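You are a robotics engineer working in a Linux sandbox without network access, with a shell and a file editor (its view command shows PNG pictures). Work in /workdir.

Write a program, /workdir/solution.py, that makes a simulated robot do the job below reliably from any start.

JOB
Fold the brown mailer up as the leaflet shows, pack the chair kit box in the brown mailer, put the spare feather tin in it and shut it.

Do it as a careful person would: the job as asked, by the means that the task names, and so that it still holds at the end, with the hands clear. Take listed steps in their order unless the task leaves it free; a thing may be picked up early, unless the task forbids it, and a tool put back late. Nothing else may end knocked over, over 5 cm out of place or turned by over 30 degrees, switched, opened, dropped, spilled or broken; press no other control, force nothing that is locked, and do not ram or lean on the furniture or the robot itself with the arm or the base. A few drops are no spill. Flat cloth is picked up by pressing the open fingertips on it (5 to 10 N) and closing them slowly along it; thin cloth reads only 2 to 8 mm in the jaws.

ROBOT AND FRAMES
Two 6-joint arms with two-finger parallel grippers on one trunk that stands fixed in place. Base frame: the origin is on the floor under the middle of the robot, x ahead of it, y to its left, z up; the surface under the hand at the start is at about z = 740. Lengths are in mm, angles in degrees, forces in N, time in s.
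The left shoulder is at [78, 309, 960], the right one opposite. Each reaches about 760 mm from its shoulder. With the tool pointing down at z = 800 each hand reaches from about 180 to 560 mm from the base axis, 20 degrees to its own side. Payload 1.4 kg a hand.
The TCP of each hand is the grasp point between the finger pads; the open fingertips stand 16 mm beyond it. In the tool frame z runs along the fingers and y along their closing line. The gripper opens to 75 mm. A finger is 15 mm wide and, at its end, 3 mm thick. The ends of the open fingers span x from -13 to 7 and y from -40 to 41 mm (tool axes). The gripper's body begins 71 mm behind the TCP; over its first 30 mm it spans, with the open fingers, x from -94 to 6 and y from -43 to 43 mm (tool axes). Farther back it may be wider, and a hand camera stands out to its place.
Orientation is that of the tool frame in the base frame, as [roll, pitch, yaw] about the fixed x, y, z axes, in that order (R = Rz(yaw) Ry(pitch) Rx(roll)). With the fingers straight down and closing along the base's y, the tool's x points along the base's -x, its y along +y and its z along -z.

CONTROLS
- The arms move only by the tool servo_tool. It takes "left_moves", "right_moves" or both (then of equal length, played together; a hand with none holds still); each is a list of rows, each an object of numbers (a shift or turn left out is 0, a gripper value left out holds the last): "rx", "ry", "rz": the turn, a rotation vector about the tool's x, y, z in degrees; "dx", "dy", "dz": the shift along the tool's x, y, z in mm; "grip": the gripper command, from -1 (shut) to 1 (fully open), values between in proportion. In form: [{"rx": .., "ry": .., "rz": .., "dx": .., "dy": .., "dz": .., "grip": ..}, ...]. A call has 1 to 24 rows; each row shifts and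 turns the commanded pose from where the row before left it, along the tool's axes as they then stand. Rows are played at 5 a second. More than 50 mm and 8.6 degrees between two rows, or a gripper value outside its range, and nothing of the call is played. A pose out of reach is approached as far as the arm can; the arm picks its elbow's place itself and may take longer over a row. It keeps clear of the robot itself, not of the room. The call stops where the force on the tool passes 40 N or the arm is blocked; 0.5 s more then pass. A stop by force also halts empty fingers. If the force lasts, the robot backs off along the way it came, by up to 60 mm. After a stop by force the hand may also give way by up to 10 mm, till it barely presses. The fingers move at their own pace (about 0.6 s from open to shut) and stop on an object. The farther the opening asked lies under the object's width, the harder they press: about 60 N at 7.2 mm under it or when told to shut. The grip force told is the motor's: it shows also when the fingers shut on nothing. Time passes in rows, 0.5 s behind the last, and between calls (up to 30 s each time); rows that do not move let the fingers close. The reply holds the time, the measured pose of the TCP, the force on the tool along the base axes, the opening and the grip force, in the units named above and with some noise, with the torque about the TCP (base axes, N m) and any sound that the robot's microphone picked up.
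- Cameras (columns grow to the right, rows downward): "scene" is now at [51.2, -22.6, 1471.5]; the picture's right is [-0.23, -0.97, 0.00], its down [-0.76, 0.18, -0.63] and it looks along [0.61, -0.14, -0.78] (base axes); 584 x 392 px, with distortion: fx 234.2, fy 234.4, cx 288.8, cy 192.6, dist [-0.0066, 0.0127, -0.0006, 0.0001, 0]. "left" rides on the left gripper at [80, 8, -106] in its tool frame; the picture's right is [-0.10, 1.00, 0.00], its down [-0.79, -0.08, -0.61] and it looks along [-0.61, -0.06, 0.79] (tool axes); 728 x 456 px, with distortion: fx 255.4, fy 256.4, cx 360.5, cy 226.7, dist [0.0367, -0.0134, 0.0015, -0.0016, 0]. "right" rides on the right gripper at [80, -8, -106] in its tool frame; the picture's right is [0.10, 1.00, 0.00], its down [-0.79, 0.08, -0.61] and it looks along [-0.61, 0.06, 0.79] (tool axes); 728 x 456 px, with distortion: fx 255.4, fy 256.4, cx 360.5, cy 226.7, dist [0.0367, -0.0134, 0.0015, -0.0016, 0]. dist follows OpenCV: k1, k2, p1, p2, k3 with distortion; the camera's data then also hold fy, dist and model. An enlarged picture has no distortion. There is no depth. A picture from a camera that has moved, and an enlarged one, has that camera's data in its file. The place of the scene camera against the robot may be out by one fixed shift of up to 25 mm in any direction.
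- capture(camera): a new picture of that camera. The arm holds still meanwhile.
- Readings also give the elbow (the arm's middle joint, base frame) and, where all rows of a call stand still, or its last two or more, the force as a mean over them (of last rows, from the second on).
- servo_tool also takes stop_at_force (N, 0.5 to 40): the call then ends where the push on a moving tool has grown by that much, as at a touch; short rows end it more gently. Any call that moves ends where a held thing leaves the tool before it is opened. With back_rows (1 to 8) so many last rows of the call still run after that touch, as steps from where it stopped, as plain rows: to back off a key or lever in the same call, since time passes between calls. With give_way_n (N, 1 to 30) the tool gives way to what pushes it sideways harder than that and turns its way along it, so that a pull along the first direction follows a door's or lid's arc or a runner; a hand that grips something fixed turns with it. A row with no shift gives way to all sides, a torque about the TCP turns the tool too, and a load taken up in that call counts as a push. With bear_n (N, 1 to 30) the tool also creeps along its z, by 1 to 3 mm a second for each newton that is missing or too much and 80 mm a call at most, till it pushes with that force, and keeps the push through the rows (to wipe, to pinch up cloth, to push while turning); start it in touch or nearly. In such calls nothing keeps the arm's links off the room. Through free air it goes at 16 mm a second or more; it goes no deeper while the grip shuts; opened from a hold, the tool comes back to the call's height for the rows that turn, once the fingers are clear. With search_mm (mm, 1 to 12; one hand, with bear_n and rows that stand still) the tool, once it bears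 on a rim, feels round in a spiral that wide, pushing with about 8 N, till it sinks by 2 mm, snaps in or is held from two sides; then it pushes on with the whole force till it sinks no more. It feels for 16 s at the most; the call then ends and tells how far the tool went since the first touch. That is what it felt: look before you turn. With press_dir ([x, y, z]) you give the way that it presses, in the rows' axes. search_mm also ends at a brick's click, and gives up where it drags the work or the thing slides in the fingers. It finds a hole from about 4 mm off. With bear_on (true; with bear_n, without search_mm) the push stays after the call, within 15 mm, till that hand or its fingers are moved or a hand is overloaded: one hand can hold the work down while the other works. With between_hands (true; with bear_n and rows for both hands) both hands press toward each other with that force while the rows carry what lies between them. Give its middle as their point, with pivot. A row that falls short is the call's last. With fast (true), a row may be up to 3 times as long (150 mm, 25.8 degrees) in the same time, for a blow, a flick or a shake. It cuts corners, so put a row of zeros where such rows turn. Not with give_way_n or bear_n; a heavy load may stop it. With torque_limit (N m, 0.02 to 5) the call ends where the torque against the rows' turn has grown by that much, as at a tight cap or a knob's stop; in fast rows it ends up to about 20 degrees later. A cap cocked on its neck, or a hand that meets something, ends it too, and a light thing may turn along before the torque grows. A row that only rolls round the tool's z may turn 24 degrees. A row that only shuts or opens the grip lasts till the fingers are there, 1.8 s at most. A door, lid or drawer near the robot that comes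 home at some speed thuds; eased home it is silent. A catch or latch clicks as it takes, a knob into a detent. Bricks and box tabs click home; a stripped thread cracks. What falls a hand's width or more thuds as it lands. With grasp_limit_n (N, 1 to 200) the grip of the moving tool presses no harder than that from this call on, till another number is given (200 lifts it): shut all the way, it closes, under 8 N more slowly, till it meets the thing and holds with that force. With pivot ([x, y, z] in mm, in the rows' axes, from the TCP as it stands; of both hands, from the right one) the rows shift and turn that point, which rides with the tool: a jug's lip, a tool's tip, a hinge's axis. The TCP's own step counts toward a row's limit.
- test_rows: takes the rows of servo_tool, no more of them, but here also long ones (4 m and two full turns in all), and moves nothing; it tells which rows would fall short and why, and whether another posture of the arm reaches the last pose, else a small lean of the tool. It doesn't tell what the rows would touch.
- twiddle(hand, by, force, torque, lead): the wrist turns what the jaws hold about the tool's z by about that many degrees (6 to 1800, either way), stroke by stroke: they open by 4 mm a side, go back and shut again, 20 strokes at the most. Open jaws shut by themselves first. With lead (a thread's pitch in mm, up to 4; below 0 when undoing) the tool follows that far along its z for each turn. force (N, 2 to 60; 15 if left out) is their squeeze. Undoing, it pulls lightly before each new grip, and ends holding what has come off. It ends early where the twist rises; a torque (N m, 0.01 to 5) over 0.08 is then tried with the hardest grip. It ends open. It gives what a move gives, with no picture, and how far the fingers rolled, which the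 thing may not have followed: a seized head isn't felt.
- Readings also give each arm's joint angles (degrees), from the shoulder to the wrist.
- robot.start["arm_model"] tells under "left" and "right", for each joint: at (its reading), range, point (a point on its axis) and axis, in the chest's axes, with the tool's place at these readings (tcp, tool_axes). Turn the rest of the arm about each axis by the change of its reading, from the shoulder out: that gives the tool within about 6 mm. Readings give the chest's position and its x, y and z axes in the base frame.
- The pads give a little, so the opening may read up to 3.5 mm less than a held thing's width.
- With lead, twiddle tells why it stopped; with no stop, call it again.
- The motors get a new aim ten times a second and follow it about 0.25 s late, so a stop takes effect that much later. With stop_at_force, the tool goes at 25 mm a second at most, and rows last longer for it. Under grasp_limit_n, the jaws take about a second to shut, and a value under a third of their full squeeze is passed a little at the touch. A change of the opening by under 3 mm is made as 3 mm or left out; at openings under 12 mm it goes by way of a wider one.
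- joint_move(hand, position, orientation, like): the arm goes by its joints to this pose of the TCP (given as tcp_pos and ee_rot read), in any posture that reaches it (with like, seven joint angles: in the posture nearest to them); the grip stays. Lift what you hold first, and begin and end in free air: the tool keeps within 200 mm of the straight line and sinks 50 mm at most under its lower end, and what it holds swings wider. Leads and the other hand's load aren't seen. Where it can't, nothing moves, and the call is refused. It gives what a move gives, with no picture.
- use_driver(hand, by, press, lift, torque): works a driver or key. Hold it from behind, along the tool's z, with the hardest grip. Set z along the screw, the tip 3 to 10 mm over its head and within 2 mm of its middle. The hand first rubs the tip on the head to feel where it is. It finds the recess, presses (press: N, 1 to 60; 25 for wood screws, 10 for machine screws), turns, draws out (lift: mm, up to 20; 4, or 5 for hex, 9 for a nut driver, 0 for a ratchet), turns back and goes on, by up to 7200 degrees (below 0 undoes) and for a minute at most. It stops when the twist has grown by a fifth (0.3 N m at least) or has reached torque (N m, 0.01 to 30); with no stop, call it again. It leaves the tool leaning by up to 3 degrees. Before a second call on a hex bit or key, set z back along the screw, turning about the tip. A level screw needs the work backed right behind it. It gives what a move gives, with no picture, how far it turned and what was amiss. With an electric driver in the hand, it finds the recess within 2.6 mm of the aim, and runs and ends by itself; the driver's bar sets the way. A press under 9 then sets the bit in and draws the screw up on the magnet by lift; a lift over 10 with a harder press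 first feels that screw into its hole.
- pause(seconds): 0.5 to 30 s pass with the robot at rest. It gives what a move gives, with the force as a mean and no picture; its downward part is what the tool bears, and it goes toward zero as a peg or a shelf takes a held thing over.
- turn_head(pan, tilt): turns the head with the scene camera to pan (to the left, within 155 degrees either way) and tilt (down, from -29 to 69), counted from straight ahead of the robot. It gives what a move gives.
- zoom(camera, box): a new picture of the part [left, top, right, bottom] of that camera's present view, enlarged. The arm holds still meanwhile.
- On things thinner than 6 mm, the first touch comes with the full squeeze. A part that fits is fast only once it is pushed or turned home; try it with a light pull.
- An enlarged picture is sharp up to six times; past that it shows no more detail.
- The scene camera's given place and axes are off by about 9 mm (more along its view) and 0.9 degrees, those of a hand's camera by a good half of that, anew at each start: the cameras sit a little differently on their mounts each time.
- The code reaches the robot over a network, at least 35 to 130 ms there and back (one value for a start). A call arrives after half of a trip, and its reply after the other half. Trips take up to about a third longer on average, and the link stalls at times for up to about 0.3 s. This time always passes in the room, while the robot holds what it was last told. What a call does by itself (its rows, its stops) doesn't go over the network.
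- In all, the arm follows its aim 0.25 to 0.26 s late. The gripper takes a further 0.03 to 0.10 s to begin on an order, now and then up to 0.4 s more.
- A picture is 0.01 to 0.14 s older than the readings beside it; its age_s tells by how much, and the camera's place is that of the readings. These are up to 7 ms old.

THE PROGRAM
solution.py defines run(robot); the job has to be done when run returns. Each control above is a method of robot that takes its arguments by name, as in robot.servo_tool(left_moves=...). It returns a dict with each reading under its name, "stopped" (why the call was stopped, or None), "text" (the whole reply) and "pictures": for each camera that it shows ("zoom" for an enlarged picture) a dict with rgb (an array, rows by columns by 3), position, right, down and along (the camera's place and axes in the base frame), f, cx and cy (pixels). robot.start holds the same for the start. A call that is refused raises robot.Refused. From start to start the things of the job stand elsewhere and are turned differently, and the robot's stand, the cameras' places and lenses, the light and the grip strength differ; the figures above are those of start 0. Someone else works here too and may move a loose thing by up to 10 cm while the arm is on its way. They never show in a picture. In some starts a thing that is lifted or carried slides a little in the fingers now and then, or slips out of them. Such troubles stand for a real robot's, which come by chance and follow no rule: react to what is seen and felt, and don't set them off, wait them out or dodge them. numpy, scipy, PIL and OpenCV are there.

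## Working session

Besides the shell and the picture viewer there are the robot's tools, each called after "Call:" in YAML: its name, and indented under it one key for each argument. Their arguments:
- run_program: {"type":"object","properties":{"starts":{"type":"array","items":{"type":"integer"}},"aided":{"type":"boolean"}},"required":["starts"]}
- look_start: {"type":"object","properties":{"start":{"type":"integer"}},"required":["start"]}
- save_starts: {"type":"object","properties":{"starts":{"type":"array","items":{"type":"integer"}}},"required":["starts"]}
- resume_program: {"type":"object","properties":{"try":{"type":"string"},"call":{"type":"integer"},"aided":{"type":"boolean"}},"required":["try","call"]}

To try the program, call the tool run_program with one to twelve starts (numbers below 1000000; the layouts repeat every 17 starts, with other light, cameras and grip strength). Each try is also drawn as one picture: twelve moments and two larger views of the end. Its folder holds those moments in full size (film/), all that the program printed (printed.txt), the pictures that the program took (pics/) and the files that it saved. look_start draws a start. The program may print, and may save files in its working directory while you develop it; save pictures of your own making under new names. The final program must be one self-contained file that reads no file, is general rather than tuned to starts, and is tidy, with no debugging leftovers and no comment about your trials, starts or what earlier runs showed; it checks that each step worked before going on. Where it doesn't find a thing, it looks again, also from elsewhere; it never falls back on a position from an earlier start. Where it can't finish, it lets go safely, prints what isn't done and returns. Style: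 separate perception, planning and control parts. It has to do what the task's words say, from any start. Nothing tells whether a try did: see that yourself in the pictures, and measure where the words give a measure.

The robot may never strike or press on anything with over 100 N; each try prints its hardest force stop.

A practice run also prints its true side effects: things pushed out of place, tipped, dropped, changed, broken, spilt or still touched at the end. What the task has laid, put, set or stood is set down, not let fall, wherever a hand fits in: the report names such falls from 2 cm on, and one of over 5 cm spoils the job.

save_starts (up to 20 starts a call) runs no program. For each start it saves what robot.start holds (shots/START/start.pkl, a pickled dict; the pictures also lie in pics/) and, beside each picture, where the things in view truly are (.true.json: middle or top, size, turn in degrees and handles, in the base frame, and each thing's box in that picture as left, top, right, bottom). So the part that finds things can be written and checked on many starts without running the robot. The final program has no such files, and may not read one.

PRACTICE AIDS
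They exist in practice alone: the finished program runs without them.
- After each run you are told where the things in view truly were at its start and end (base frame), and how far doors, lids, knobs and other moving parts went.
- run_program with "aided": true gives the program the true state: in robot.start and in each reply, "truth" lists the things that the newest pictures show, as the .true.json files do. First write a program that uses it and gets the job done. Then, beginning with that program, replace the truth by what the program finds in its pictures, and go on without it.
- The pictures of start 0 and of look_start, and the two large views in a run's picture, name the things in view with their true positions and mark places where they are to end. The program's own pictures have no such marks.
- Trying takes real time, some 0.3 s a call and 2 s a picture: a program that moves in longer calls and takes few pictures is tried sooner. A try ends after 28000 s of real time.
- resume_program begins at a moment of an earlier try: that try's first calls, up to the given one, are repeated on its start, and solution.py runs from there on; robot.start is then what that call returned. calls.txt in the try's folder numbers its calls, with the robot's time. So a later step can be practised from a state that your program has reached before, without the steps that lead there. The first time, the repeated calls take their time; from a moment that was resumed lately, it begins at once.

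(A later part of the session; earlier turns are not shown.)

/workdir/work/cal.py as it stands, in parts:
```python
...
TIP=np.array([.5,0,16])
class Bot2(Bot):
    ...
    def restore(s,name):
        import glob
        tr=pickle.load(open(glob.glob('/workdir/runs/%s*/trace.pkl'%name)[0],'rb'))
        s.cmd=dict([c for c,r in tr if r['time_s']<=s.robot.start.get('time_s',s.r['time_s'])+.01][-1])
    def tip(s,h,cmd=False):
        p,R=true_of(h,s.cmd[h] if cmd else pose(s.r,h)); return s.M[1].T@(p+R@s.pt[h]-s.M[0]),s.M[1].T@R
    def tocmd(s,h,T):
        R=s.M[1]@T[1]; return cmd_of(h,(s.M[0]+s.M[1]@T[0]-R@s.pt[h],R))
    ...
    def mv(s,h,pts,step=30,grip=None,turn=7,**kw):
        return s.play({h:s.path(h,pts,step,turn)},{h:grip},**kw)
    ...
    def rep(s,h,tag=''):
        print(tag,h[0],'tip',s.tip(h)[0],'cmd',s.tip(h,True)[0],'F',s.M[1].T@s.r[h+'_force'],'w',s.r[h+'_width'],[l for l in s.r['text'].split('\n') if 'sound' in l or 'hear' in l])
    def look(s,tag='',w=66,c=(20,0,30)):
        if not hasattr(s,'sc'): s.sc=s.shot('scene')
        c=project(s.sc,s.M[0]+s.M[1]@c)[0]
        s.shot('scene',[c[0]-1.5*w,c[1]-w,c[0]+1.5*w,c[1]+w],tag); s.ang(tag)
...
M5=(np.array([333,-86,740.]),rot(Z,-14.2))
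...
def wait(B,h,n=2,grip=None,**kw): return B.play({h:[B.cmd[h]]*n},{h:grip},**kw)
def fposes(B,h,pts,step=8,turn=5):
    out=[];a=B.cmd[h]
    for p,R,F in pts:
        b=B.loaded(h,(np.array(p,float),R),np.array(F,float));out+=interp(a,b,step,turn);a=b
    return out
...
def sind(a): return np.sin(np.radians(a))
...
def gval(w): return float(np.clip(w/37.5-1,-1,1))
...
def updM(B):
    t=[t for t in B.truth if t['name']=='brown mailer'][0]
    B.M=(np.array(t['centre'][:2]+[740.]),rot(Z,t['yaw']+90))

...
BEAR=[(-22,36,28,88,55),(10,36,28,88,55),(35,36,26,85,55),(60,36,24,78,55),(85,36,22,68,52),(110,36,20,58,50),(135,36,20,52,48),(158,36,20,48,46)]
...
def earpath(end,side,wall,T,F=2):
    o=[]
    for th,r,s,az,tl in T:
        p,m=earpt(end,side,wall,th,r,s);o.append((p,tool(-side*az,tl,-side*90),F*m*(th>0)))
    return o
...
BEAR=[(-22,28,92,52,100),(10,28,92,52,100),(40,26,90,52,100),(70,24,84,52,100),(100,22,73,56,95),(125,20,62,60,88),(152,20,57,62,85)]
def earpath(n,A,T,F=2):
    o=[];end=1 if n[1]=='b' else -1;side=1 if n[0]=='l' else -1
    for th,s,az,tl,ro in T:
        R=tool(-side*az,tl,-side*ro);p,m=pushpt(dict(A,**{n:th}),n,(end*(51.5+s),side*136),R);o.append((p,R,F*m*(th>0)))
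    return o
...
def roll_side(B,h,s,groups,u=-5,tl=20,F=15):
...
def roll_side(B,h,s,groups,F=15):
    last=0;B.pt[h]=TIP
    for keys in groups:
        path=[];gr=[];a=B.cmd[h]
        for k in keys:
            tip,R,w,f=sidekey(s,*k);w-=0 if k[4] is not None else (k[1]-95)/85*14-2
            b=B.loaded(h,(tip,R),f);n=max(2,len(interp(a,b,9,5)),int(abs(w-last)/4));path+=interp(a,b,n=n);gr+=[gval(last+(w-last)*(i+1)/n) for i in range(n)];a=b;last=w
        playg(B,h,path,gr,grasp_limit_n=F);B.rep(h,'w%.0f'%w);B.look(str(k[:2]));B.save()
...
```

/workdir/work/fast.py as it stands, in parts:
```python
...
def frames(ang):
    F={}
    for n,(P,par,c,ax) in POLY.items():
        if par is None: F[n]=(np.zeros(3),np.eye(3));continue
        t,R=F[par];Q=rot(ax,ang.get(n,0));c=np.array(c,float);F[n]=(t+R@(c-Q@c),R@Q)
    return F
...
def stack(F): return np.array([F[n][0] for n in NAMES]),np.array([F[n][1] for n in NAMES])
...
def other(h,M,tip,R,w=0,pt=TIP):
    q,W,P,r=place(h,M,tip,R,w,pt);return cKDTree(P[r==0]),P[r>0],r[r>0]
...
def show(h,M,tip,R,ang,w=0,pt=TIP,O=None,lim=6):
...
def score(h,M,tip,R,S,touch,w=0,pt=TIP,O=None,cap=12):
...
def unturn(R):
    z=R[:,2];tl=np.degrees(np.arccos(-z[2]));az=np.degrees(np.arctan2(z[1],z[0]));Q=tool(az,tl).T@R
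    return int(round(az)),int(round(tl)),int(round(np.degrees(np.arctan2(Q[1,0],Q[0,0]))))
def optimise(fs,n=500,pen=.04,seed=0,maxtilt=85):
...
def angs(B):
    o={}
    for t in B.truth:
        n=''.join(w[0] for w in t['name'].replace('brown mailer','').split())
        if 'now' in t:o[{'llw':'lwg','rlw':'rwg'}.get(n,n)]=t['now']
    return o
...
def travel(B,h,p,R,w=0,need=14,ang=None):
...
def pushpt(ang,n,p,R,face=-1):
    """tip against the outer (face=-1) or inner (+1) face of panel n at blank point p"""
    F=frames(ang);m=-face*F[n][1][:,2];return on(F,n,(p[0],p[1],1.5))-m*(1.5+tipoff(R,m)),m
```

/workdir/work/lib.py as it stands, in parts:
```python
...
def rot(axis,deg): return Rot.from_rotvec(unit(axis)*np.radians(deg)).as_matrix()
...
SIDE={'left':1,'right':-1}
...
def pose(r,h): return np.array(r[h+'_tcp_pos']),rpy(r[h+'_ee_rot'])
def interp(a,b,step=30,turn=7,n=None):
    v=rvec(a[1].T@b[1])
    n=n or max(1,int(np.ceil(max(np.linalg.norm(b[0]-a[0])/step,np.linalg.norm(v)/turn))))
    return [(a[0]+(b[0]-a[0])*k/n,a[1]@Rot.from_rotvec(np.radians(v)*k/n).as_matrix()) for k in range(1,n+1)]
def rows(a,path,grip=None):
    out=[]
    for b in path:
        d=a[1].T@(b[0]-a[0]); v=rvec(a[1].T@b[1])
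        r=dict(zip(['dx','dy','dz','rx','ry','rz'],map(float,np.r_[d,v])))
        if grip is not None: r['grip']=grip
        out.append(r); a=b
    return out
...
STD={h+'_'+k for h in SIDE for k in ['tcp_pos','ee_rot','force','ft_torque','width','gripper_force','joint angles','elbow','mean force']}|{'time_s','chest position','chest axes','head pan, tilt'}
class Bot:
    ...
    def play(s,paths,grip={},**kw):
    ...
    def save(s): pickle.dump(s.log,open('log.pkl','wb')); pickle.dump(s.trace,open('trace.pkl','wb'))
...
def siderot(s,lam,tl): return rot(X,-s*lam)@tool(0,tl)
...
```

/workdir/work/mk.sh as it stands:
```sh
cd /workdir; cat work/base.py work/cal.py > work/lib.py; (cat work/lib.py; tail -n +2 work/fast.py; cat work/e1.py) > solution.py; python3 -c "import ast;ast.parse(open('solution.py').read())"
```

```bash
cd /workdir; cat > work/t.py <<'EOF'
from fast import *; import lib; lib.pushpt=pushpt; lib.frames=frames; lib.on=on
M=(np.array([371,-136,740.]),rot(Z,1))
A=dict(fw=90,bw=88,rfe=90,rbe=90,row=90,rwt=80,riw=100,rwg=16,lbe=-29)
O=other('right',M,np.array([2,-100,30.]),siderot(-1,0,36),10)
def mk(th,s):
    a=dict(A,lfe=th);S=stack(frames(a))
    def f(R):
        p,m=pushpt(a,'lfe',(-51.5-s,135),R);return score('left',M,p,R,S,['lfe'],O=O,cap=18)
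    return f
K=[(-22,26),(10,26),(40,26),(70,26),(100,26),(125,26),(150,26)]
best,sc=optimise([mk(*k) for k in K],n=300,pen=.08)
for k,R,s in zip(K,best,sc):
    a=dict(A,lfe=k[0]);p,m=pushpt(a,'lfe',(-51.5-k[1],135),R)
    print(k,unturn(R),'%.1f'%s,p,show('left',M,p,R,a,O=O,lim=12))
EOF
cd work; time python3 t.py
```

```text
(-22, 26) (-4, 31, 79) 17.9 [-69.4 130.5  27.5] r61 b20 lfe/f+ -0@0 lfe/f- 2@0 other 68
(10, 26) (-43, 35, 61) 18.0 [-49.8 135.2  27.5] r42 b39 lfe/f+ 0@0 lfe/f- 2@0 other 141
(40, 26) (-74, 43, 49) 18.0 [-31.9 129.2  27.5] r37 b60 lfe/f+ 0@-0 lfe/f- 2@-0 other 171
(70, 26) (-90, 53, 46) 18.0 [-19.9 115.6  27.5] r35 b77 lfe/f+ -0@-0 lfe/f- 2@-0 other 188
(100, 26) (-102, 60, 47) 17.9 [-16.3  98.1  27.5] r20 b99 lfe/f+ -0@0 lfe/f- 1@0 other 192
(125, 26) (-109, 62, 50) 12.5 [-20.1  83.8  27.5] r10 b99 lfe/f+ 0@0 lfe/f- 0@0 other 185
(150, 26) (-114, 62, 43) 2.3 [-29.1  72.5  27.5] r9 b99 fw/f+ 7@36 fw/f- 5@34 lfe/f+ 0@0 lfe/f- 0@0 lwg/j5 5 table/cam 10 other 174
real	0m23.937s
user	0m23.529s
sys	0m0.148s
```

```bash
cd /workdir; sed -i 's/^K=.*/K=[(-22,38),(10,38),(40,38),(70,38),(100,38),(125,38),(150,40)]/' work/t.py; cd work; time python3 t.py
```

```text
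(-22, 38) (-16, 26, 80) 18.0 [-70.3 130.1  39.5] r60 b26 lfe/f+ -0@0 lfe/f- 2@0 other 75
(10, 38) (-49, 34, 59) 18.0 [-50.2 135.3  39.5] r42 b39 lfe/f+ 0@0 lfe/f- 2@-0 other 145
(40, 38) (-72, 44, 51) 18.0 [-31.8 129.2  39.5] r36 b57 lfe/f+ -0@-0 lfe/f- 2@-0 other 170
(70, 38) (-89, 55, 47) 18.0 [-19.9 115.5  39.5] r35 b83 lfe/f+ 0@0 lfe/f- 2@0 other 190
(100, 38) (-101, 61, 45) 18.0 [-16.3  98.   39.5] r25 b99 lfe/f+ 0@0 lfe/f- 1@0 other 190
(125, 38) (-108, 64, 45) 13.2 [-20.2  83.6  39.5] r17 b99 lfe/f+ -0@-0 lfe/f- 0@-0 other 178
(150, 40) (-116, 65, 40) 5.5 [-29.3  72.4  41.5] r9 b99 fw/f- 8@27 lfe/f+ 1@0 lfe/f- 0@0 lwg/body 8 lwg/j5 12 table/cam 11 other 167
real	0m25.154s
user	0m24.759s
sys	0m0.142s
```

```bash
cd /workdir; cat >> work/cal.py <<'EOF'
LFEAR=[(-22,34,16,26,-80),(10,34,49,34,-59),(40,34,72,44,-51),(70,34,89,55,-47),(100,34,101,61,-45),(125,36,108,64,-45),(148,38,115,65,-41)]
def soft(B,h,path,grips,**kw):
    """play, going on after harmless stops"""
    i=0;pre=interp(B.cmd[h],path[0])[:-1];path=pre+list(path);grips=[grips[0]]*len(pre)+list(grips)
    while i<len(path):
        P=path[i:i+24];R=rows(B.cmd[h],P);B.cmd[h]=P[-1]
        for r,g in zip(R,grips[i:]):
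            if g is not None: r['grip']=g
        B.r=B.robot.servo_tool(**{h+'_moves':R},**kw);st=B.r['stopped']
        for l in B.r['text'].split('\n'):
            if l.split(':')[0] not in STD and 'allow a turn' not in l and not l.startswith('truth'): print('  >>',l[:200])
        if st or 'out of reach' in B.r['text']:
            B.cmd={k:pose(B.r,k) if st or k==h else B.cmd[k] for k in SIDE}
        B.trace.append((dict(B.cmd),{k:v for k,v in B.r.items() if k not in('pictures','truth')}))
        if st and 'left the tool' in B.r['text']:
            import re;i+=int(re.search(r'stopped in row (\d+)',B.r['text']).group(1))
            if i<len(path):
                pre=interp(B.cmd[h],path[i],9,5)[:-1];path[i:i]=pre;grips[i:i]=[grips[i]]*len(pre)
        elif st: B.save();raise SystemExit('STOP')
        else: i+=24
playg=soft
def fold_ear(B,h,n,T,hold=6):
    A=angs(B);A['fw']=A.get('fw',90);T=[(A.get(n,0)-22,)+T[0][1:]]+T[1:];P=earpath(n,A,T);B.pt[h]=TIP
    q,R,F=P[0]
    travel(B,h,q-30*R[:,2],R);B.mv(h,[q]);B.save()
    B.play({h:fposes(B,h,P[1:],10)});B.rep(h);B.robot.pause(seconds=hold);B.look('ear')
    P=earpath(n,A,T,[0]*9)
    B.play({h:fposes(B,h,P[-2:2:-1],15)});t,R=B.tip(h,True);B.mv(h,[t-70*R[:,2]]);B.look('back');B.save()
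SIDEK=[[(6,4,46,58,0,1.5,-8,12),(22,8,46,62,0,1.5,-8,10),(45,10,42,66,0,1.5,-8,10),(66,10,32,66,0,1.5,-10,15),
 (88,12,22,64,10,3,-12,22),(90,40,20,54,30,4,-14,28)],[(90,70,19,44,44,4,-15,30),(90,100,19,34,46,4,-15,30)],[(89,122,26,22,None,2,-15,31),(89,145,34,10,None,0,-14,32)]]
def lock_side(B,h,s):
    R=siderot(s,2,36)
    path=B.path(h,[([-6,s*90,30],siderot(s,5,34)),([2,s*88,14],R)],4)
    soft(B,h,path,[gval(w) for w in np.linspace(26,37,len(path))],grasp_limit_n=60);B.rep(h);B.look('low')
    W=np.linspace(34,9,9);soft(B,h,[B.tocmd(h,(np.array([2,s*(105-w/2),15.]),siderot(s,0,36))) for w in W],[gval(w) for w in W]);B.rep(h);B.look('in')
    c=np.array([0,s*104.8,66.6]);p=np.array([3,s*100,15.]);R=siderot(s,0,36);wait(B,h,2,-1,grasp_limit_n=22)
    lams=np.linspace(2,22,11);W=9.4+52*sind(lams)
    soft(B,h,[B.tocmd(h,(c+rot(X,s*l)@(p-[0,s*(w-9.4)/2,0]-c),rot(X,s*l)@R)) for l,w in zip(lams,W)],[gval(w-8) for w in W]);B.rep(h);B.look('rolled');B.save()
    B.mv(h,[(p+[-6,-s*2,15],R)],grip=gval(40),turn=4);B.look('open');B.save()
EOF
cat > work/e1.py <<'EOF'
def run(robot):
    B=Bot2(robot,M5);B.restore('076');h='right';L='left';B.M=(np.array([371,-136,740.]),rot(Z,3));B.look('held')
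    Rr=siderot(-1,0,34);p=np.array([-6,-100,32.]);B.mv(h,[(p,Rr)]);wait(B,h,5,-1,grasp_limit_n=40);B.rep(h)
    wait(B,L,3,gval(30));t,R=B.tip(L,True);B.mv(L,[t-60*R[:,2]]);B.look('free')
    B.play({h:fposes(B,h,[(p,Rr,0*Z),(p-2*Z,Rr,-6*Z)],5)})
    fold_ear(B,L,'lfe',LFEAR);fold_ear(B,L,'lbe',BEAR)
    Q=rot(X,4);c=np.array([0,-104,0]);B.mv(h,[(c+Q@(p-c)+8*Z,Q@Rr)],step=5,turn=1);B.look('tipped');B.save()
    R=siderot(1,58,12);travel(B,L,[-8,262,24],R);B.mv(L,[[-8,256,9],[-8,221,9]],step=9);B.rep(L,'in')
    B.play({h:fposes(B,h,[(p,Rr,0*Z),(p-2*Z,Rr,-6*Z)],4)});B.rep(h);B.look('down');updM(B);B.save()
    roll_side(B,L,1,SIDEK,15);lock_side(B,L,1)
EOF
bash work/mk.sh
```

```text
(no output)
```

Call:
resume_program:
  try: "076_start5"
  call: 248
  aided: true

```text
start 5: the program ran to its end; ended at 403 s after 48 calls; force stops 0; side effects: mailer right side is still touched; mailer right inner is still touched; picture: runs/077_start5/film.png
truly, at the start (base frame, mm): brown mailer middle [333.0, -86.0, 741.0], turned -104.0 degrees; chair kit box middle [415.0, 236.0, 751.0], turned 153.0 degrees; brown mailer inside top [337.0, -87.0, 743.0], turned -104.0 degrees; spare feather tin middle [224.0, 109.0, 749.0], turned 68.0 degrees; brown mailer front wall middle [252.0, -66.0, 741.0], turned to 0.0 degrees (shut 90.0, open 0.0); brown mailer back wall middle [415.0, -107.0, 741.0], turned to -0.0 degrees (shut 90.0, open 0.0); brown mailer left inner wall middle [384.0, 114.0, 741.0], turned to -0.0 degrees (shut 90.0, open 0.0); brown mailer right outer wall middle [300.0, -218.0, 741.0], turned to -0.0 degrees (shut 90.0, open 0.0); brown mailer right front ear middle [223.0, -185.0, 741.0], turned to -0.0 degrees (shut 90.0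, open 0.0); brown mailer right back ear middle [383.0, -225.0, 741.0], turned to 0.0 degrees (shut 90.0, open 0.0); brown mailer left wall top middle [375.0, 81.0, 741.0], turned to -0.0 degrees (shut 90.0, open 0.0); brown mailer right wall top middle [291.0, -253.0, 741.0], turned to -0.0 degrees (shut 90.0, open 0.0); brown mailer left outer wall middle [366.0, 46.0, 741.0], turned to -0.0 degrees (shut 90.0, open 0.0); brown mailer left front ear middle [283.0, 53.0, 741.0], turned to -0.0 degrees (shut 90.0, open 0.0); brown mailer left back ear middle [443.0, 13.0, 741.0], turned to 0.0 degrees (shut 90.0, open 0.0); brown mailer lid middle [495.0, -127.0, 741.0], turned to -0.0 degrees (shut 90.0, open 0.0)
truly, at the end (base frame, mm): brown mailer middle [373.0, -140.0, 742.0], turned -88.0 degrees; brown mailer inside top [377.0, -140.0, 743.0], turned -88.0 degrees; spare feather tin middle [224.0, 109.0, 749.0], turned 68.0 degrees; brown mailer left front ear middle [340.0, -42.0, 774.0], turned to 89.5 degrees (shut 90.0, open 0.0); brown mailer right inner wall middle [377.0, -237.0, 776.0], turned to 97.1 degrees (shut 90.0, open 0.0); brown mailer left outer wall middle [369.0, -37.0, 775.0], turned to 89.6 degrees (shut 90.0, open 0.0); brown mailer right front ear middle [349.0, -242.0, 773.0], turned to 89.5 degrees (shut 90.0, open 0.0); brown mailer right outer wall middle [378.0, -244.0, 774.0], turned to 89.7 degrees (shut 90.0, open 0.0); brown mailer left inner wall middle [369.0, -44.0, 777.0], turned to 97.0 degrees (shut 90.0, open 0.0); brown mailer right wall top middle [378.0, -241.0, 807.0], turned to 83.3 degrees (shut 90.0, open 0.0); brown mailer left wall top middle [369.0, -40.0, 808.0], turned to 82.3 degrees (shut 90.0, open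 0.0); brown mailer right back ear middle [407.0, -239.0, 773.0], turned to 89.5 degrees (shut 90.0, open 0.0); brown mailer left back ear middle [443.0, -34.0, 773.0], turned to -80.8 degrees (shut 90.0, open 0.0); brown mailer right lid wing middle [425.0, -254.0, 856.0], turned to 15.6 degrees (shut 90.0, open 0.0); brown mailer left lid wing middle [421.0, -23.0, 857.0], turned to 0.8 degrees (shut 90.0, open 0.0); brown mailer front wall middle [322.0, -143.0, 774.0], turned to 89.5 degrees (shut 90.0, open 0.0)
truly, parts that move: brown mailer front wall turns from 90 (shut) to 0 (open) degrees: 0 at the start, 0 to 91 on the way, 89.5 at the end; brown mailer back wall turns from 90 (shut) to 0 (open) degrees: -0 at the start, -0 to 89.1 on the way, 89.1 at the end; brown mailer left inner wall turns from 90 (shut) to 0 (open) degrees: -0 at the start, -1.2 to 109.3 on the way, 97 at the end; brown mailer right outer wall turns from 90 (shut) to 0 (open) degrees: -0 at the start, -0 to 90.4 on the way, 89.7 at the end; brown mailer right front ear turns from 90 (shut) to 0 (open) degrees: -0 at the start, -0 to 90 on the way, 89.5 at the end; brown mailer right back ear turns from 90 (shut) to 0 (open) degrees: 0 at the start, 0 to 90.1 on the way, 89.5 at the end; brown mailer left wall top turns from 90 (shut) to 0 (open) degrees: -0 at the start, -1.5 to 100 on the way, 82.3 at the end; brown mailer right wall top turns from 90 (shut) to 0 (open) degrees: -0 at the start, -0 to 83.5 on the way, 83.3 at the end
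 bw=88 lwt=1 lbe=-29
 l tip [-26.8  73.2  38. ] cmd [-35.8  71.3  38.9] F [-2.7  2.4  2.2] w 0.0 []
ear M[373.0, -137.0, 743.0] -88.0 t1 riw=98 rfe=90 row=90 lfe=150 rwt=82 rbe=90 low=0 lbe=-29 fw=90 lwt=1 rlwg=16 llwg=1 bw=89
back M[373.0, -137.0, 743.0] -88.0 t1 riw=98 rfe=90 row=90 rwt=82 rbe=90 lwt=1 low=0 lfe=88 rlwg=16 fw=90 llwg=1 lbe=-29
 l tip [78.3 78.9 14.5] cmd [63.8 73.8 13.3] F [ 2.7 -0.7  1.3] w 0.0 []
ear M[366.0, -134.0, 744.0] -84.0 t2 riw=98 rfe=90 row=90 lbe=-140 rwt=83 rbe=90 bw=89 low=-2 rlwg=16 fw=90 llwg=1 lfe=88 lwt=1
back M[368.0, -134.0, 744.0] -85.0 t2 riw=98 rfe=90 row=90 rwt=83 rbe=90 llwg=1 lbe=-81 rlwg=16 lwt=1 fw=90 low=-2 bw=89
tipped M[365.0, -135.0, 755.0] -86.0 t6 riw=98 rfe=90 row=90 rwt=83 rbe=90 lbe=-81 lwt=1 rlwg=16 llwg=1 low=-2 fw=90 bw=89
in l tip [ -8.3 221.5   9.5] cmd [ -8. 221.   9.] F [-1.   1.2  1.4] w 0.0 []
 r tip [  -7.5 -100.    30. ] cmd [ -29.  -104.4   14.9] F [-3.8 -0.6  9.3] w 8.6 []
down M[370.0, -136.0, 745.0] -87.0 t2 riw=98 rfe=90 row=90 rwt=83 liw=2 rbe=90 lwt=3 rlwg=16 low=5 fw=90 bw=89 lfe=88
w30 l tip [-10.9 100.9  71.3] cmd [-21.1  96.1  69.6] F [3.1 2.2 0.5] w 29.5 []
(90, 40) M[372.0, -139.0, 742.0] -87.0 t0 riw=98 rfe=90 row=90 lwt=27 rwt=82 liw=10 rbe=90 low=90 lfe=93 llwg=1 rlwg=16 lbe=-81 fw=90
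w46 l tip [-11.4  98.   50.1] cmd [-26.4 114.7  29.1] F [-2.4  2.6  5.4] w 44.6 []
(90, 100) M[372.0, -140.0, 741.0] -88.0 t0 riw=98 rfe=90 row=90 lwt=99 rwt=82 lfe=94 low=90 rbe=90 liw=9 llwg=1 rlwg=16 lbe=-81 fw=90
w23 l tip [-9.  88.7 48.2] cmd [-14.   90.9  37.5] F [-5.2  7.7  6. ] w 25.6 []
(89, 145) M[372.0, -140.0, 741.0] -88.0 t0 riw=98 rfe=90 row=90 lwt=100 rwt=82 lfe=93 liw=37 low=90 rbe=90 llwg=1 rlwg=16 lbe=-81 fw=90
 l tip [ 3.4 82.8 19.7] cmd [ 2. 88. 14.] F [ 1.6 -0.2  1.4] w 37.4 []
low M[373.0, -140.0, 741.0] -88.0 t0 liw=50 riw=98 rfe=90 row=90 low=90 lfe=92 rwt=82 lwt=100 rbe=90 lbe=-81 rlwg=16 fw=90 bw=89
 l tip [ 5.7 96.3 19.2] cmd [  2.  100.5  15. ] F [ 0.1 -2.6  1. ] w 9.4 []
in M[373.0, -140.0, 741.0] -88.0 t0 low=90 liw=109 riw=98 rfe=90 row=90 lfe=90 rwt=82 lwt=71 rbe=90 lbe=-81 rlwg=16 llwg=1 fw=90
  >> heard: click
 l tip [  5.6 102.1  18.9] cmd [  3.  110.6  13.3] F [-2.1  2.8  2.8] w 24.1 ['heard: click']
rolled M[374.0, -141.0, 743.0] -88.0 t1 low=90 liw=98 riw=97 rfe=90 row=90 lfe=90 rwt=84 lwt=82 rbe=90 lbe=-81 rlwg=16 fw=90 llwg=1
open M[373.0, -140.0, 742.0] -88.0 t0 lfe=90 riw=97 low=90 rfe=90 row=90 liw=97 rwt=83 lwt=82 rbe=90 lbe=-81 rlwg=16 llwg=1 fw=90
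```

```bash
cd /workdir; head -24 <(tail -48 runs/077*/calls.txt) | tr '\n' ';'; sed -i "s/    A=angs(B);A\['fw'\]=A.get('fw',90);T=/    B.known=dict(getattr(B,'known',{}),**angs(B));A=dict(B.known);T=/" work/cal.py; cat > work/e1.py <<'EOF'
def run(robot):
    B=Bot2(robot,M5);B.restore('077');h='right';L='left';B.M=(np.array([372,-137,740.]),rot(Z,2));B.known=dict(bw=89,fw=90,lbe=-29,lfe=88);B.look('held')
    Rr=siderot(-1,0,34);p=np.array([-6,-100,32.])
    fold_ear(B,L,'lbe',BEAR)
    Q=rot(X,4);c=np.array([0,-104,0]);B.mv(h,[(c+Q@(p-c)+8*Z,Q@Rr)],step=5,turn=1);B.look('tipped');B.save()
    R=siderot(1,58,12);travel(B,L,[-8,262,24],R);B.mv(L,[[-8,256,9],[-8,221,9]],step=9);B.rep(L,'in')
    B.play({h:fposes(B,h,[(p,Rr,0*Z),(p-2*Z,Rr,-6*Z)],4)});B.rep(h);B.look('down');updM(B);B.save()
    roll_side(B,L,1,SIDEK,15);lock_side(B,L,1)
EOF
bash work/mk.sh
```

```text
249 322.4 s capture;250 322.5 s zoom;251 323.5 s servo_tool;252 327.1 s servo_tool;253 328.7 s servo_tool;254 330.0 s servo_tool;255 330.1 s zoom;256 332.1 s servo_tool;257 333.6 s servo_tool;258 334.8 s servo_tool;259 335.8 s servo_tool;260 340.6 s servo_tool;261 347.2 s pause;262 347.4 s zoom;263 349.4 s servo_tool;264 350.6 s servo_tool;265 350.7 s zoom;266 352.5 s servo_tool;267 356.7 s servo_tool;268 357.5 s servo_tool;269 362.1 s servo_tool;270 368.7 s pause;271 368.9 s zoom;272 371.1 s servo_tool;
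```

Call:
resume_program:
  try: "077_start5"
  call: 265
  aided: true

```text
start 5: the program crashed; ended at 351 s after 2 calls; force stops 0; side effects: mailer right side is still touched; mailer right inner is still touched; picture: runs/078_start5/film.png
truly, at the start (base frame, mm): brown mailer middle [333.0, -86.0, 741.0], turned -104.0 degrees; chair kit box middle [415.0, 236.0, 751.0], turned 153.0 degrees; brown mailer inside top [337.0, -87.0, 743.0], turned -104.0 degrees; spare feather tin middle [224.0, 109.0, 749.0], turned 68.0 degrees; brown mailer front wall middle [252.0, -66.0, 741.0], turned to 0.0 degrees (shut 90.0, open 0.0); brown mailer back wall middle [415.0, -107.0, 741.0], turned to -0.0 degrees (shut 90.0, open 0.0); brown mailer left inner wall middle [384.0, 114.0, 741.0], turned to -0.0 degrees (shut 90.0, open 0.0); brown mailer right outer wall middle [300.0, -218.0, 741.0], turned to -0.0 degrees (shut 90.0, open 0.0); brown mailer right front ear middle [223.0, -185.0, 741.0], turned to -0.0 degrees (shut 90.0, open 0.0); brown mailer right back ear middle [383.0, -225.0, 741.0], turned to 0.0 degrees (shut 90.0, open 0.0); brown mailer left wall top middle [375.0, 81.0, 741.0], turned to -0.0 degrees (shut 90.0, open 0.0); brown mailer right wall top middle [291.0, -253.0, 741.0], turned to -0.0 degrees (shut 90.0, open 0.0); brown mailer left outer wall middle [366.0, 46.0, 741.0], turned to -0.0 degrees (shut 90.0, open 0.0); brown mailer left front ear middle [283.0, 53.0, 741.0], turned to -0.0 degrees (shut 90.0, open 0.0); brown mailer left back ear middle [443.0, 13.0, 741.0], turned to 0.0 degrees (shut 90.0, open 0.0); brown mailer lid middle [495.0, -127.0, 741.0], turned to -0.0 degrees (shut 90.0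, open 0.0)
truly, at the end (base frame, mm): brown mailer middle [373.0, -137.0, 743.0], turned -88.0 degrees; brown mailer inside top [377.0, -136.0, 744.0], turned -88.0 degrees; spare feather tin middle [224.0, 109.0, 749.0], turned 68.0 degrees; brown mailer right inner wall middle [377.0, -234.0, 776.0], turned to 98.5 degrees (shut 90.0, open 0.0); brown mailer right front ear middle [348.0, -238.0, 772.0], turned to 89.5 degrees (shut 90.0, open 0.0); brown mailer right outer wall middle [377.0, -240.0, 774.0], turned to 89.7 degrees (shut 90.0, open 0.0); brown mailer right wall top middle [377.0, -237.0, 807.0], turned to 81.8 degrees (shut 90.0, open 0.0); brown mailer right back ear middle [406.0, -236.0, 773.0], turned to 89.5 degrees (shut 90.0, open 0.0); brown mailer left wall top middle [367.0, 35.0, 746.0], turned to 0.9 degrees (shut 90.0, open 0.0); brown mailer left inner wall middle [365.0, 70.0, 747.0], turned to 0.4 degrees (shut 90.0, open 0.0); brown mailer left outer wall middle [368.0, -1.0, 745.0], turned to 0.5 degrees (shut 90.0, open 0.0); brown mailer left front ear middle [341.0, -37.0, 775.0], turned to 87.9 degrees (shut 90.0, open 0.0); brown mailer right lid wing middle [425.0, -251.0, 856.0], turned to 15.7 degrees (shut 90.0, open 0.0); brown mailer front wall middle [322.0, -139.0, 775.0], turned to 90.5 degrees (shut 90.0, open 0.0); brown mailer left lid wing middle [423.0, -20.0, 859.0], turned to 0.8 degrees (shut 90.0, open 0.0); brown mailer left back ear middle [432.0, -15.0, 775.0], turned to -28.8 degrees (shut 90.0, open 0.0)
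truly, parts that move: brown mailer front wall turns from 90 (shut) to 0 (open) degrees: 0 at the start, 0 to 90.8 on the way, 90.5 at the end; brown mailer back wall turns from 90 (shut) to 0 (open) degrees: -0 at the start, -0 to 88.6 on the way, 88.6 at the end; brown mailer left inner wall turns from 90 (shut) to 0 (open) degrees: -0 at the start, -0 to 0.4 on the way, 0.4 at the end; brown mailer right outer wall turns from 90 (shut) to 0 (open) degrees: -0 at the start, -0 to 89.7 on the way, 89.7 at the end; brown mailer right front ear turns from 90 (shut) to 0 (open) degrees: -0 at the start, -0 to 89.5 on the way, 89.5 at the end; brown mailer right back ear turns from 90 (shut) to 0 (open) degrees: 0 at the start, 0 to 89.5 on the way, 89.5 at the end; brown mailer left wall top turns from 90 (shut) to 0 (open) degrees: -0 at the start, -0 to 0.9 on the way, 0.9 at the end; brown mailer right wall top turns from 90 (shut) to 0 (open) degrees: -0 at the start, -0 to 81.8 on the way, 81.8 at the end
held M[373.0, -137.0, 743.0] -88.0 t1 riw=98 rfe=90 row=90 rwt=82 rbe=90 lwt=1 low=0 lfe=88 rlwg=16 fw=90 llwg=1 lbe=-29
Traceback (most recent call last):
  File "solution.py", line 562, in run
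    fold_ear(B,L,'lbe',BEAR)
    ~~~~~~~~^^^^^^^^^^^^^^^^
  File "solution.py", line 402, in fold_ear
    travel(B,h,q-30*R[:,2],R);B.mv(h,[q]);B.save()
    ~~~~~~^^^^^^^^^^^^^^^^^^^
  File "solution.py", line 530, in travel
    qa=ik(h,*B.cmd[h]);C=B.tocmd(h,(np.array(p,float),R));qb=ik(h,*C);rng=np.random.default_rng(0);wm=max(w,B.r[h+'_width'])
                         ~~~~~~~^^^^^^^^^^^^^^^^^^^^^^^^^
  File "solution.py", line 130, in tocmd
    R=s.M[1]@T[1]; return cmd_of(h,(s.M[0]+s.M[1]@T[0]-R@s.pt[h],R))
                          ~~~~~~^^^^^^^^^^^^^^^^^^^^^^^^^^^^^^^^^^^^
  File "solution.py", line 116, in cmd_of
    A=true_of(h,C);C=(C[0]+T[0]-A[0],T[1]@A[1].T@C[1])
  File "solution.py", line 109, in true_of
    if q is None: raise RuntimeError('reach %s %s'%(h,T[0]))
                  ^^^^^^^^^^^^^^^^^^^^^^^^^^^^^^^^^^^^^^^^^^
RuntimeError: reach left [463.3   3.9 797.8]
```

```bash
cd /workdir; cat > work/t.py <<'EOF'
from fast import *; import lib; lib.pushpt=pushpt; lib.frames=frames; lib.on=on
M=(np.array([372,-137,740.]),rot(Z,2))
A=dict(fw=90,bw=89,rfe=90,rbe=90,row=90,rwt=80,riw=100,rwg=16,lbe=-29,lfe=88)
O=other('right',M,np.array([2,-100,30.]),siderot(-1,0,36),10)
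def mk(th,s,th0=None):
    a=dict(A,lbe=th);S=stack(frames(dict(a,lbe=th0 or th)))
    def f(R):
        p,m=pushpt(a,'lbe',(51.5+s,135),R);return score('left',M,p,R,S,['lbe'],O=O,cap=18)
    return f
K=[(-50,24,-29),(10,24),(40,24),(70,24),(100,24),(125,26),(148,28)]
best,sc=optimise([mk(*k) for k in K],n=300,pen=.08)
for k,R,s in zip(K,best,sc):
    a=dict(A,lbe=k[0]);p,m=pushpt(a,'lbe',(51.5+k[1],135),R)
    print(k,unturn(R),'%.1f'%s,p,show('left',M,p,R,a,O=O,lim=12))
EOF
cd work; time python3 t.py
```

```text
(-50, 24, -29) (-110, 55, -104) 18.0 [ 83.2 117.2  25. ] r33 b99 lbe/f+ -1@12 lbe/f- -1@7 other 239
(10, 24) (-110, 55, -104) 18.0 [ 52.5 135.6  25.5] r33 b99 lbe/f+ 0@0 lbe/f- -0@0 other 243
(40, 24) (-98, 56, -102) 18.0 [ 34.2 130.8  25.8] r35 b99 lbe/f+ 1@0 lbe/f- 0@0 other 233
(70, 24) (-87, 59, -99) 18.0 [ 20.8 116.7  26. ] r39 b99 lbe/f+ 1@-0 lbe/f- -0@-0 other 218
(100, 24) (-81, 63, -96) 12.7 [17.  96.7 26.1] r43 b86 lbe/f+ 1@-0 lbe/f- -0@-0 other 200
(125, 26) (-73, 63, -99) 9.5 [21.  83.2 28. ] r36 b78 lfe/f+ 11@27 lfe/f- 12@27 lbe/f+ 1@0 lbe/f- 0@0 lwg/body 11 other 189
(148, 28) (-64, 63, -103) 5.9 [29.2 73.  29.9] r28 b78 bw/f+ 12@21 bw/f- 9@24 lfe/f+ 9@38 lfe/f- 11@48 lbe/f+ 1@-0 lbe/f- -0@0 liw/body 9 lwg/body 9 table/body 9 other 181
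real	0m25.807s
user	0m25.181s
sys	0m0.204s
```

```bash
cd /workdir; cat >> work/cal.py <<'EOF'
LBEAR=[(-22,24,110,53,104),(10,24,110,53,104),(40,24,98,55,102),(70,24,87,59,99),(100,24,81,62,96),(125,26,73,63,99),(148,28,64,63,103)]
EOF
sed -i "s/'lbe',BEAR/'lbe',LBEAR/" work/e1.py; bash work/mk.sh
```

```text
(no output)
```

Call:
resume_program:
  try: "077_start5"
  call: 265
  aided: true

```text
start 5: the program crashed; ended at 357 s after 4 calls; force stops 1, the hardest at 40 N; side effects: mailer right side is still touched; mailer right inner is still touched; picture: runs/079_start5/film.png
truly, at the start (base frame, mm): brown mailer middle [333.0, -86.0, 741.0], turned -104.0 degrees; chair kit box middle [415.0, 236.0, 751.0], turned 153.0 degrees; brown mailer inside top [337.0, -87.0, 743.0], turned -104.0 degrees; spare feather tin middle [224.0, 109.0, 749.0], turned 68.0 degrees; brown mailer front wall middle [252.0, -66.0, 741.0], turned to 0.0 degrees (shut 90.0, open 0.0); brown mailer back wall middle [415.0, -107.0, 741.0], turned to -0.0 degrees (shut 90.0, open 0.0); brown mailer left inner wall middle [384.0, 114.0, 741.0], turned to -0.0 degrees (shut 90.0, open 0.0); brown mailer right outer wall middle [300.0, -218.0, 741.0], turned to -0.0 degrees (shut 90.0, open 0.0); brown mailer right front ear middle [223.0, -185.0, 741.0], turned to -0.0 degrees (shut 90.0, open 0.0); brown mailer right back ear middle [383.0, -225.0, 741.0], turned to 0.0 degrees (shut 90.0, open 0.0); brown mailer left wall top middle [375.0, 81.0, 741.0], turned to -0.0 degrees (shut 90.0, open 0.0); brown mailer right wall top middle [291.0, -253.0, 741.0], turned to -0.0 degrees (shut 90.0, open 0.0); brown mailer left outer wall middle [366.0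, 46.0, 741.0], turned to -0.0 degrees (shut 90.0, open 0.0); brown mailer left front ear middle [283.0, 53.0, 741.0], turned to -0.0 degrees (shut 90.0, open 0.0); brown mailer left back ear middle [443.0, 13.0, 741.0], turned to 0.0 degrees (shut 90.0, open 0.0); brown mailer lid middle [495.0, -127.0, 741.0], turned to -0.0 degrees (shut 90.0, open 0.0)
truly, at the end (base frame, mm): brown mailer middle [376.0, -137.0, 744.0], turned -88.0 degrees; chair kit box middle [415.0, 236.0, 751.0], turned 153.0 degrees; brown mailer inside top [380.0, -137.0, 745.0], turned -88.0 degrees; spare feather tin middle [224.0, 109.0, 749.0], turned 68.0 degrees; brown mailer right inner wall middle [379.0, -234.0, 777.0], turned to 98.5 degrees (shut 90.0, open 0.0); brown mailer right front ear middle [351.0, -238.0, 773.0], turned to 89.5 degrees (shut 90.0, open 0.0); brown mailer right outer wall middle [379.0, -241.0, 775.0], turned to 89.7 degrees (shut 90.0, open 0.0); brown mailer right wall top middle [379.0, -238.0, 808.0], turned to 81.8 degrees (shut 90.0, open 0.0); brown mailer right back ear middle [409.0, -236.0, 774.0], turned to 89.5 degrees (shut 90.0, open 0.0); brown mailer right lid wing middle [427.0, -251.0, 857.0], turned to 15.6 degrees (shut 90.0, open 0.0); brown mailer front wall middle [324.0, -139.0, 776.0], turned to 90.5 degrees (shut 90.0, open 0.0); brown mailer back wall middle [428.0, -135.0, 777.0], turned to 88.6 degrees (shut 90.0, open 0.0); brown mailer left lid wing middle [424.0, -20.0, 860.0], turned to 0.8 degrees (shut 90.0, open 0.0); brown mailer lid middle [429.0, -136.0, 859.0], turned to 0.0 degrees (shut 90.0, open 0.0); brown mailer left back ear middle [434.0, -15.0, 776.0], turned to -28.8 degrees (shut 90.0, open 0.0);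 brown mailer left inner wall middle [368.0, 70.0, 748.0], turned to 0.4 degrees (shut 90.0, open 0.0)
truly, parts that move: brown mailer front wall turns from 90 (shut) to 0 (open) degrees: 0 at the start, 0 to 90.5 on the way, 90.5 at the end; brown mailer back wall turns from 90 (shut) to 0 (open) degrees: -0 at the start, -0 to 88.6 on the way, 88.6 at the end; brown mailer left inner wall turns from 90 (shut) to 0 (open) degrees: -0 at the start, -0 to 0.4 on the way, 0.4 at the end; brown mailer right outer wall turns from 90 (shut) to 0 (open) degrees: -0 at the start, -0 to 89.7 on the way, 89.7 at the end; brown mailer right front ear turns from 90 (shut) to 0 (open) degrees: -0 at the start, -0 to 89.5 on the way, 89.5 at the end; brown mailer right back ear turns from 90 (shut) to 0 (open) degrees: 0 at the start, 0 to 89.5 on the way, 89.5 at the end; brown mailer left wall top turns from 90 (shut) to 0 (open) degrees: -0 at the start, -0 to 0.9 on the way, 0.9 at the end; brown mailer right wall top turns from 90 (shut) to 0 (open) degrees: -0 at the start, -0 to 81.8 on the way, 81.8 at the end
held M[373.0, -137.0, 743.0] -88.0 t1 riw=98 rfe=90 row=90 rwt=82 rbe=90 lwt=1 low=0 lfe=88 rlwg=16 fw=90 llwg=1 lbe=-29
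  >> stopped in row 3 (left hand): the force on the tool passed its limit at 40 N (the readings are from after the stop); the commanded pose is now the measured one
STOP
```

View /workdir/runs/079_start5/film.png

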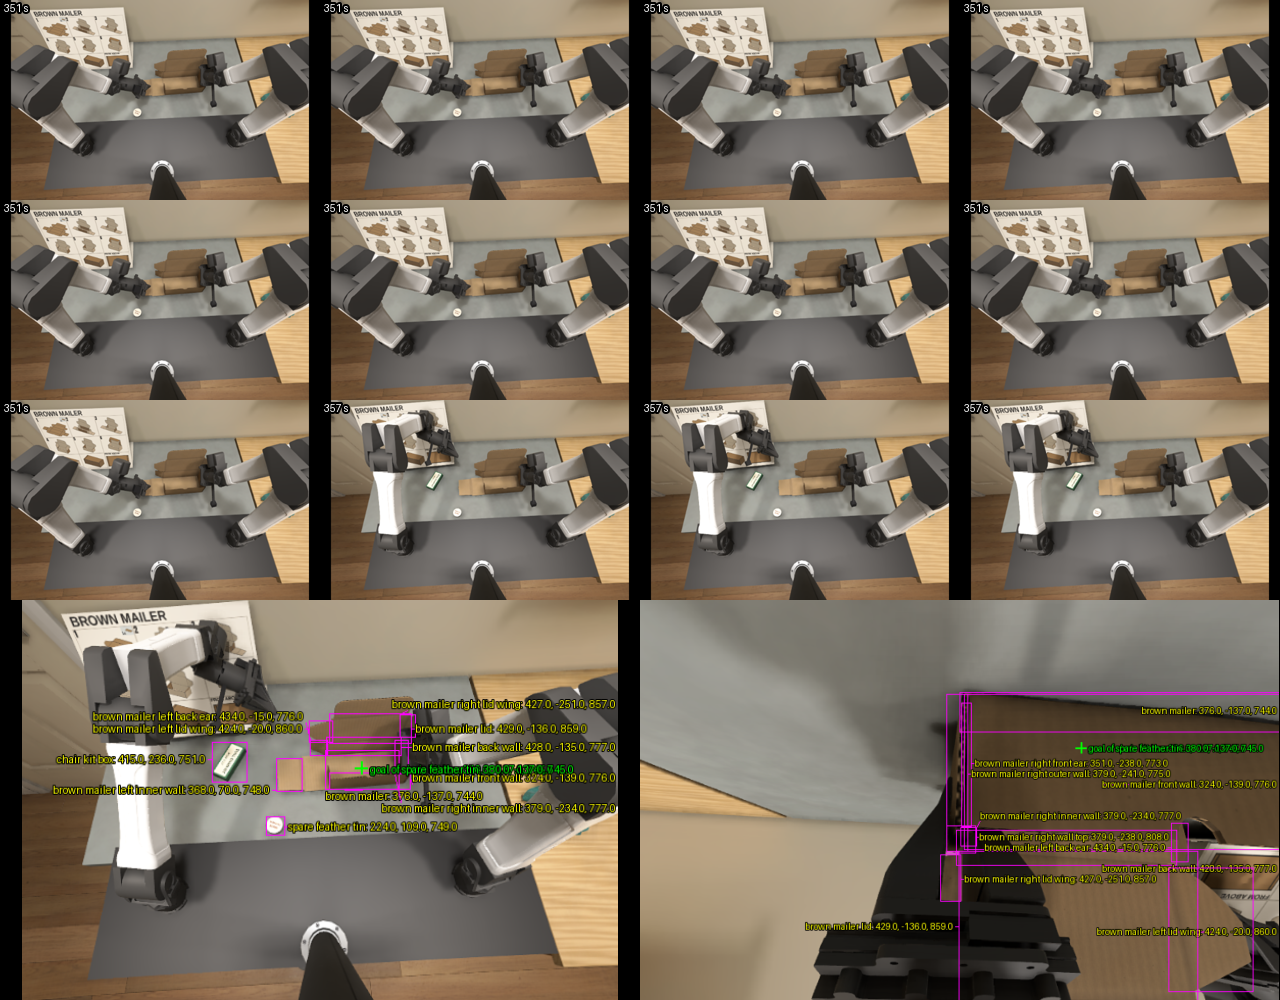

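```bash
cd /workdir; cat work/vis.py | head -80; cat shots/5/pics/000_scene.json; python3 - <<'EOF'
import cv2,numpy as np
ims=[]
for s in range(17):
    im=cv2.imread(f'shots/{s}/pics/000_scene.png');im=im[40:380,20:500].copy();cv2.putText(im,str(s),(5,25),0,.9,(0,255,255),2);ims.append(im)
ims.append(ims[0]*0)
for k in range(2):
    cv2.imwrite(f'work/m{k+1}.png',np.vstack([np.hstack(ims[9*k+3*i:9*k+3*i+3]) for i in range(3)]))
EOF
```

```text
from scipy import ndimage as ndi
from scipy.optimize import least_squares
HALF=[(-105.7,0),(-107.1,5.4),(-111,9.4),(-116.4,10.9),(-116.4,100),(-114.5,100),(-113,121.7),(-98.3,146.8),(-59.1,146.8),(-52.8,146.8),(-52.8,168.4),(-48.5,168.4),(-45.7,237.2),(-10,237.2),(-8.2,240.5),(8.2,240.5),(10,237.2),(45.7,237.2),(48.5,168.4),(52.8,168.4),(52.8,146.8),(59.1,146.8),(98.3,146.8),(113,121.7),(114.5,100),(120.4,100),(124.7,110.6),(130.4,119.5),(137.6,128.1),(147.8,137.4),(161.7,147.7),(190.1,147.7),(209.4,92.3),(216.3,92.3),(216.3,87.2),(251.8,87.2),(260.8,85.4),(268.5,80.4),(273.5,72.8),(275.3,63.9)]
OUTLINE=np.array(HALF+[(u,-v) for u,v in HALF[:0:-1]])
def edge_samples(poly,step=5,least=9):
    P=[];N=[]
    sgn=np.sign(np.sum(poly[:,0]*np.roll(poly[:,1],-1)-poly[:,1]*np.roll(poly[:,0],-1)))
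    for a,b in zip(poly,np.roll(poly,-1,0)):
        l=np.linalg.norm(b-a)
        if l<least: continue
        d=(b-a)/l
        for t in np.linspace(3,l-3,max(2,int(l/step))): P.append(a+d*t);N.append(sgn*np.array([d[1],-d[0]]))
    return np.c_[P,np.zeros(len(P))],np.c_[N,np.zeros(len(P))]
EP,EN=edge_samples(OUTLINE)
def sample(im,px): return cv2.remap(im,px[...,0].astype(np.float32),px[...,1].astype(np.float32),cv2.INTER_LINEAR,borderValue=np.nan)
def brownness(rgb,grey):
    im=rgb.astype(np.float32)/grey.astype(np.float32)
    return im[...,0]-im[...,2],im.mean(2)
def find_edges(F,Lum,px,n,reach):
    ts=np.arange(-reach-4,reach+4.01,.5)
    S=px[:,None]+n[:,None]*ts[None,:,None]
    f=sample(F,S);l=sample(Lum,S);c=f/(l+.05)
    k=6
    score=np.minimum(c[:,:-2*k],.5)-np.maximum(c[:,2*k:],0)
    ok=(c[:,:-2*k]>.25)&(np.abs(c[:,2*k:])<.18)&(l[:,2*k:]>.5*l[:,:-2*k])
    g=(f[:,k-2:-k-2]-f[:,k+2:f.shape[1]-k+2])/(l[:,:-2*k]+.05)
    g=np.nan_to_num(np.where(ok,g,0)); tt=ts[k:-k]
    i=np.argmax(g*(1-.5*np.abs(tt)/(reach+1)),1); j=np.arange(len(px))
    good=g[j,i]>.08
    hi=f[j,i];lo=f[j,i+2*k]
    seg=np.stack([f[j,i+m] for m in range(2*k+1)],1)
    fr=np.clip((seg-lo[:,None])/(hi-lo+1e-6)[:,None],0,1)
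    t=ts[i]+.5*(fr.sum(1)-.5)
    return good&np.isfinite(t),np.nan_to_num(t)
def apply(T,P): return P@T[1].T+T[0]
def fit_pose(pic,T,F,Lum,reaches=(40,25,15,8,4,3),P=EP,N=EN):
    for reach in reaches:
        W=apply(T,P);front=(W-pic['position'])@pic['along']>.35*np.linalg.norm(W-pic['position'],axis=1)
        px=project(pic,W);n=project(pic,apply(T,P+N))-px;tg=project(pic,apply(T,P+np.cross(N,Z)))-px
        m=np.c_[tg[:,1],-tg[:,0]];m/=np.linalg.norm(m,axis=1)[:,None];m*=np.sign((m*n).sum(1))[:,None]
        good,t=find_edges(F,Lum,px,m,reach);good&=front
        tgt=(px+m*t[:,None])[good];mg=m[good];c=pic['position']
        def moved(x):
            R=Rot.from_rotvec(np.radians(x[3:])).as_matrix(); return R@(T[0]-c)+c+x[:3],R@T[1]
        def res(x): return np.r_[((project(pic,apply(moved(x),P[good]))-tgt)*mg).sum(1),x*.01*reach]
        s=least_squares(res,np.zeros(6),loss='cauchy',f_scale=max(.5,reach/6));T=moved(s.x)
    e=s.fun[:-6]
    return T,good.sum(),np.median(np.abs(e)),tgt
def table_grey(rgb):
    im=rgb.reshape(-1,3).astype(float);l=im.mean(1);c=(im[:,0]-im[:,2])/(l+1)
    m=(l>80)&(l<190)&(c<.15)
    return np.median(im[m],0)
{"position": [24.0, -3.9, 1445.3], "right": [-0.0548, -0.9985, 0.0], "down": [-0.9289, 0.051, -0.3668], "along": [0.3662, -0.0201, -0.9303], "f": 283.0, "cx": 288.8, "cy": 192.6, "fy": 283.3, "dist": [-0.0066, 0.0127, -0.0006, 0.0001, 0], "model": "radial", "age_s": 0.032}
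```

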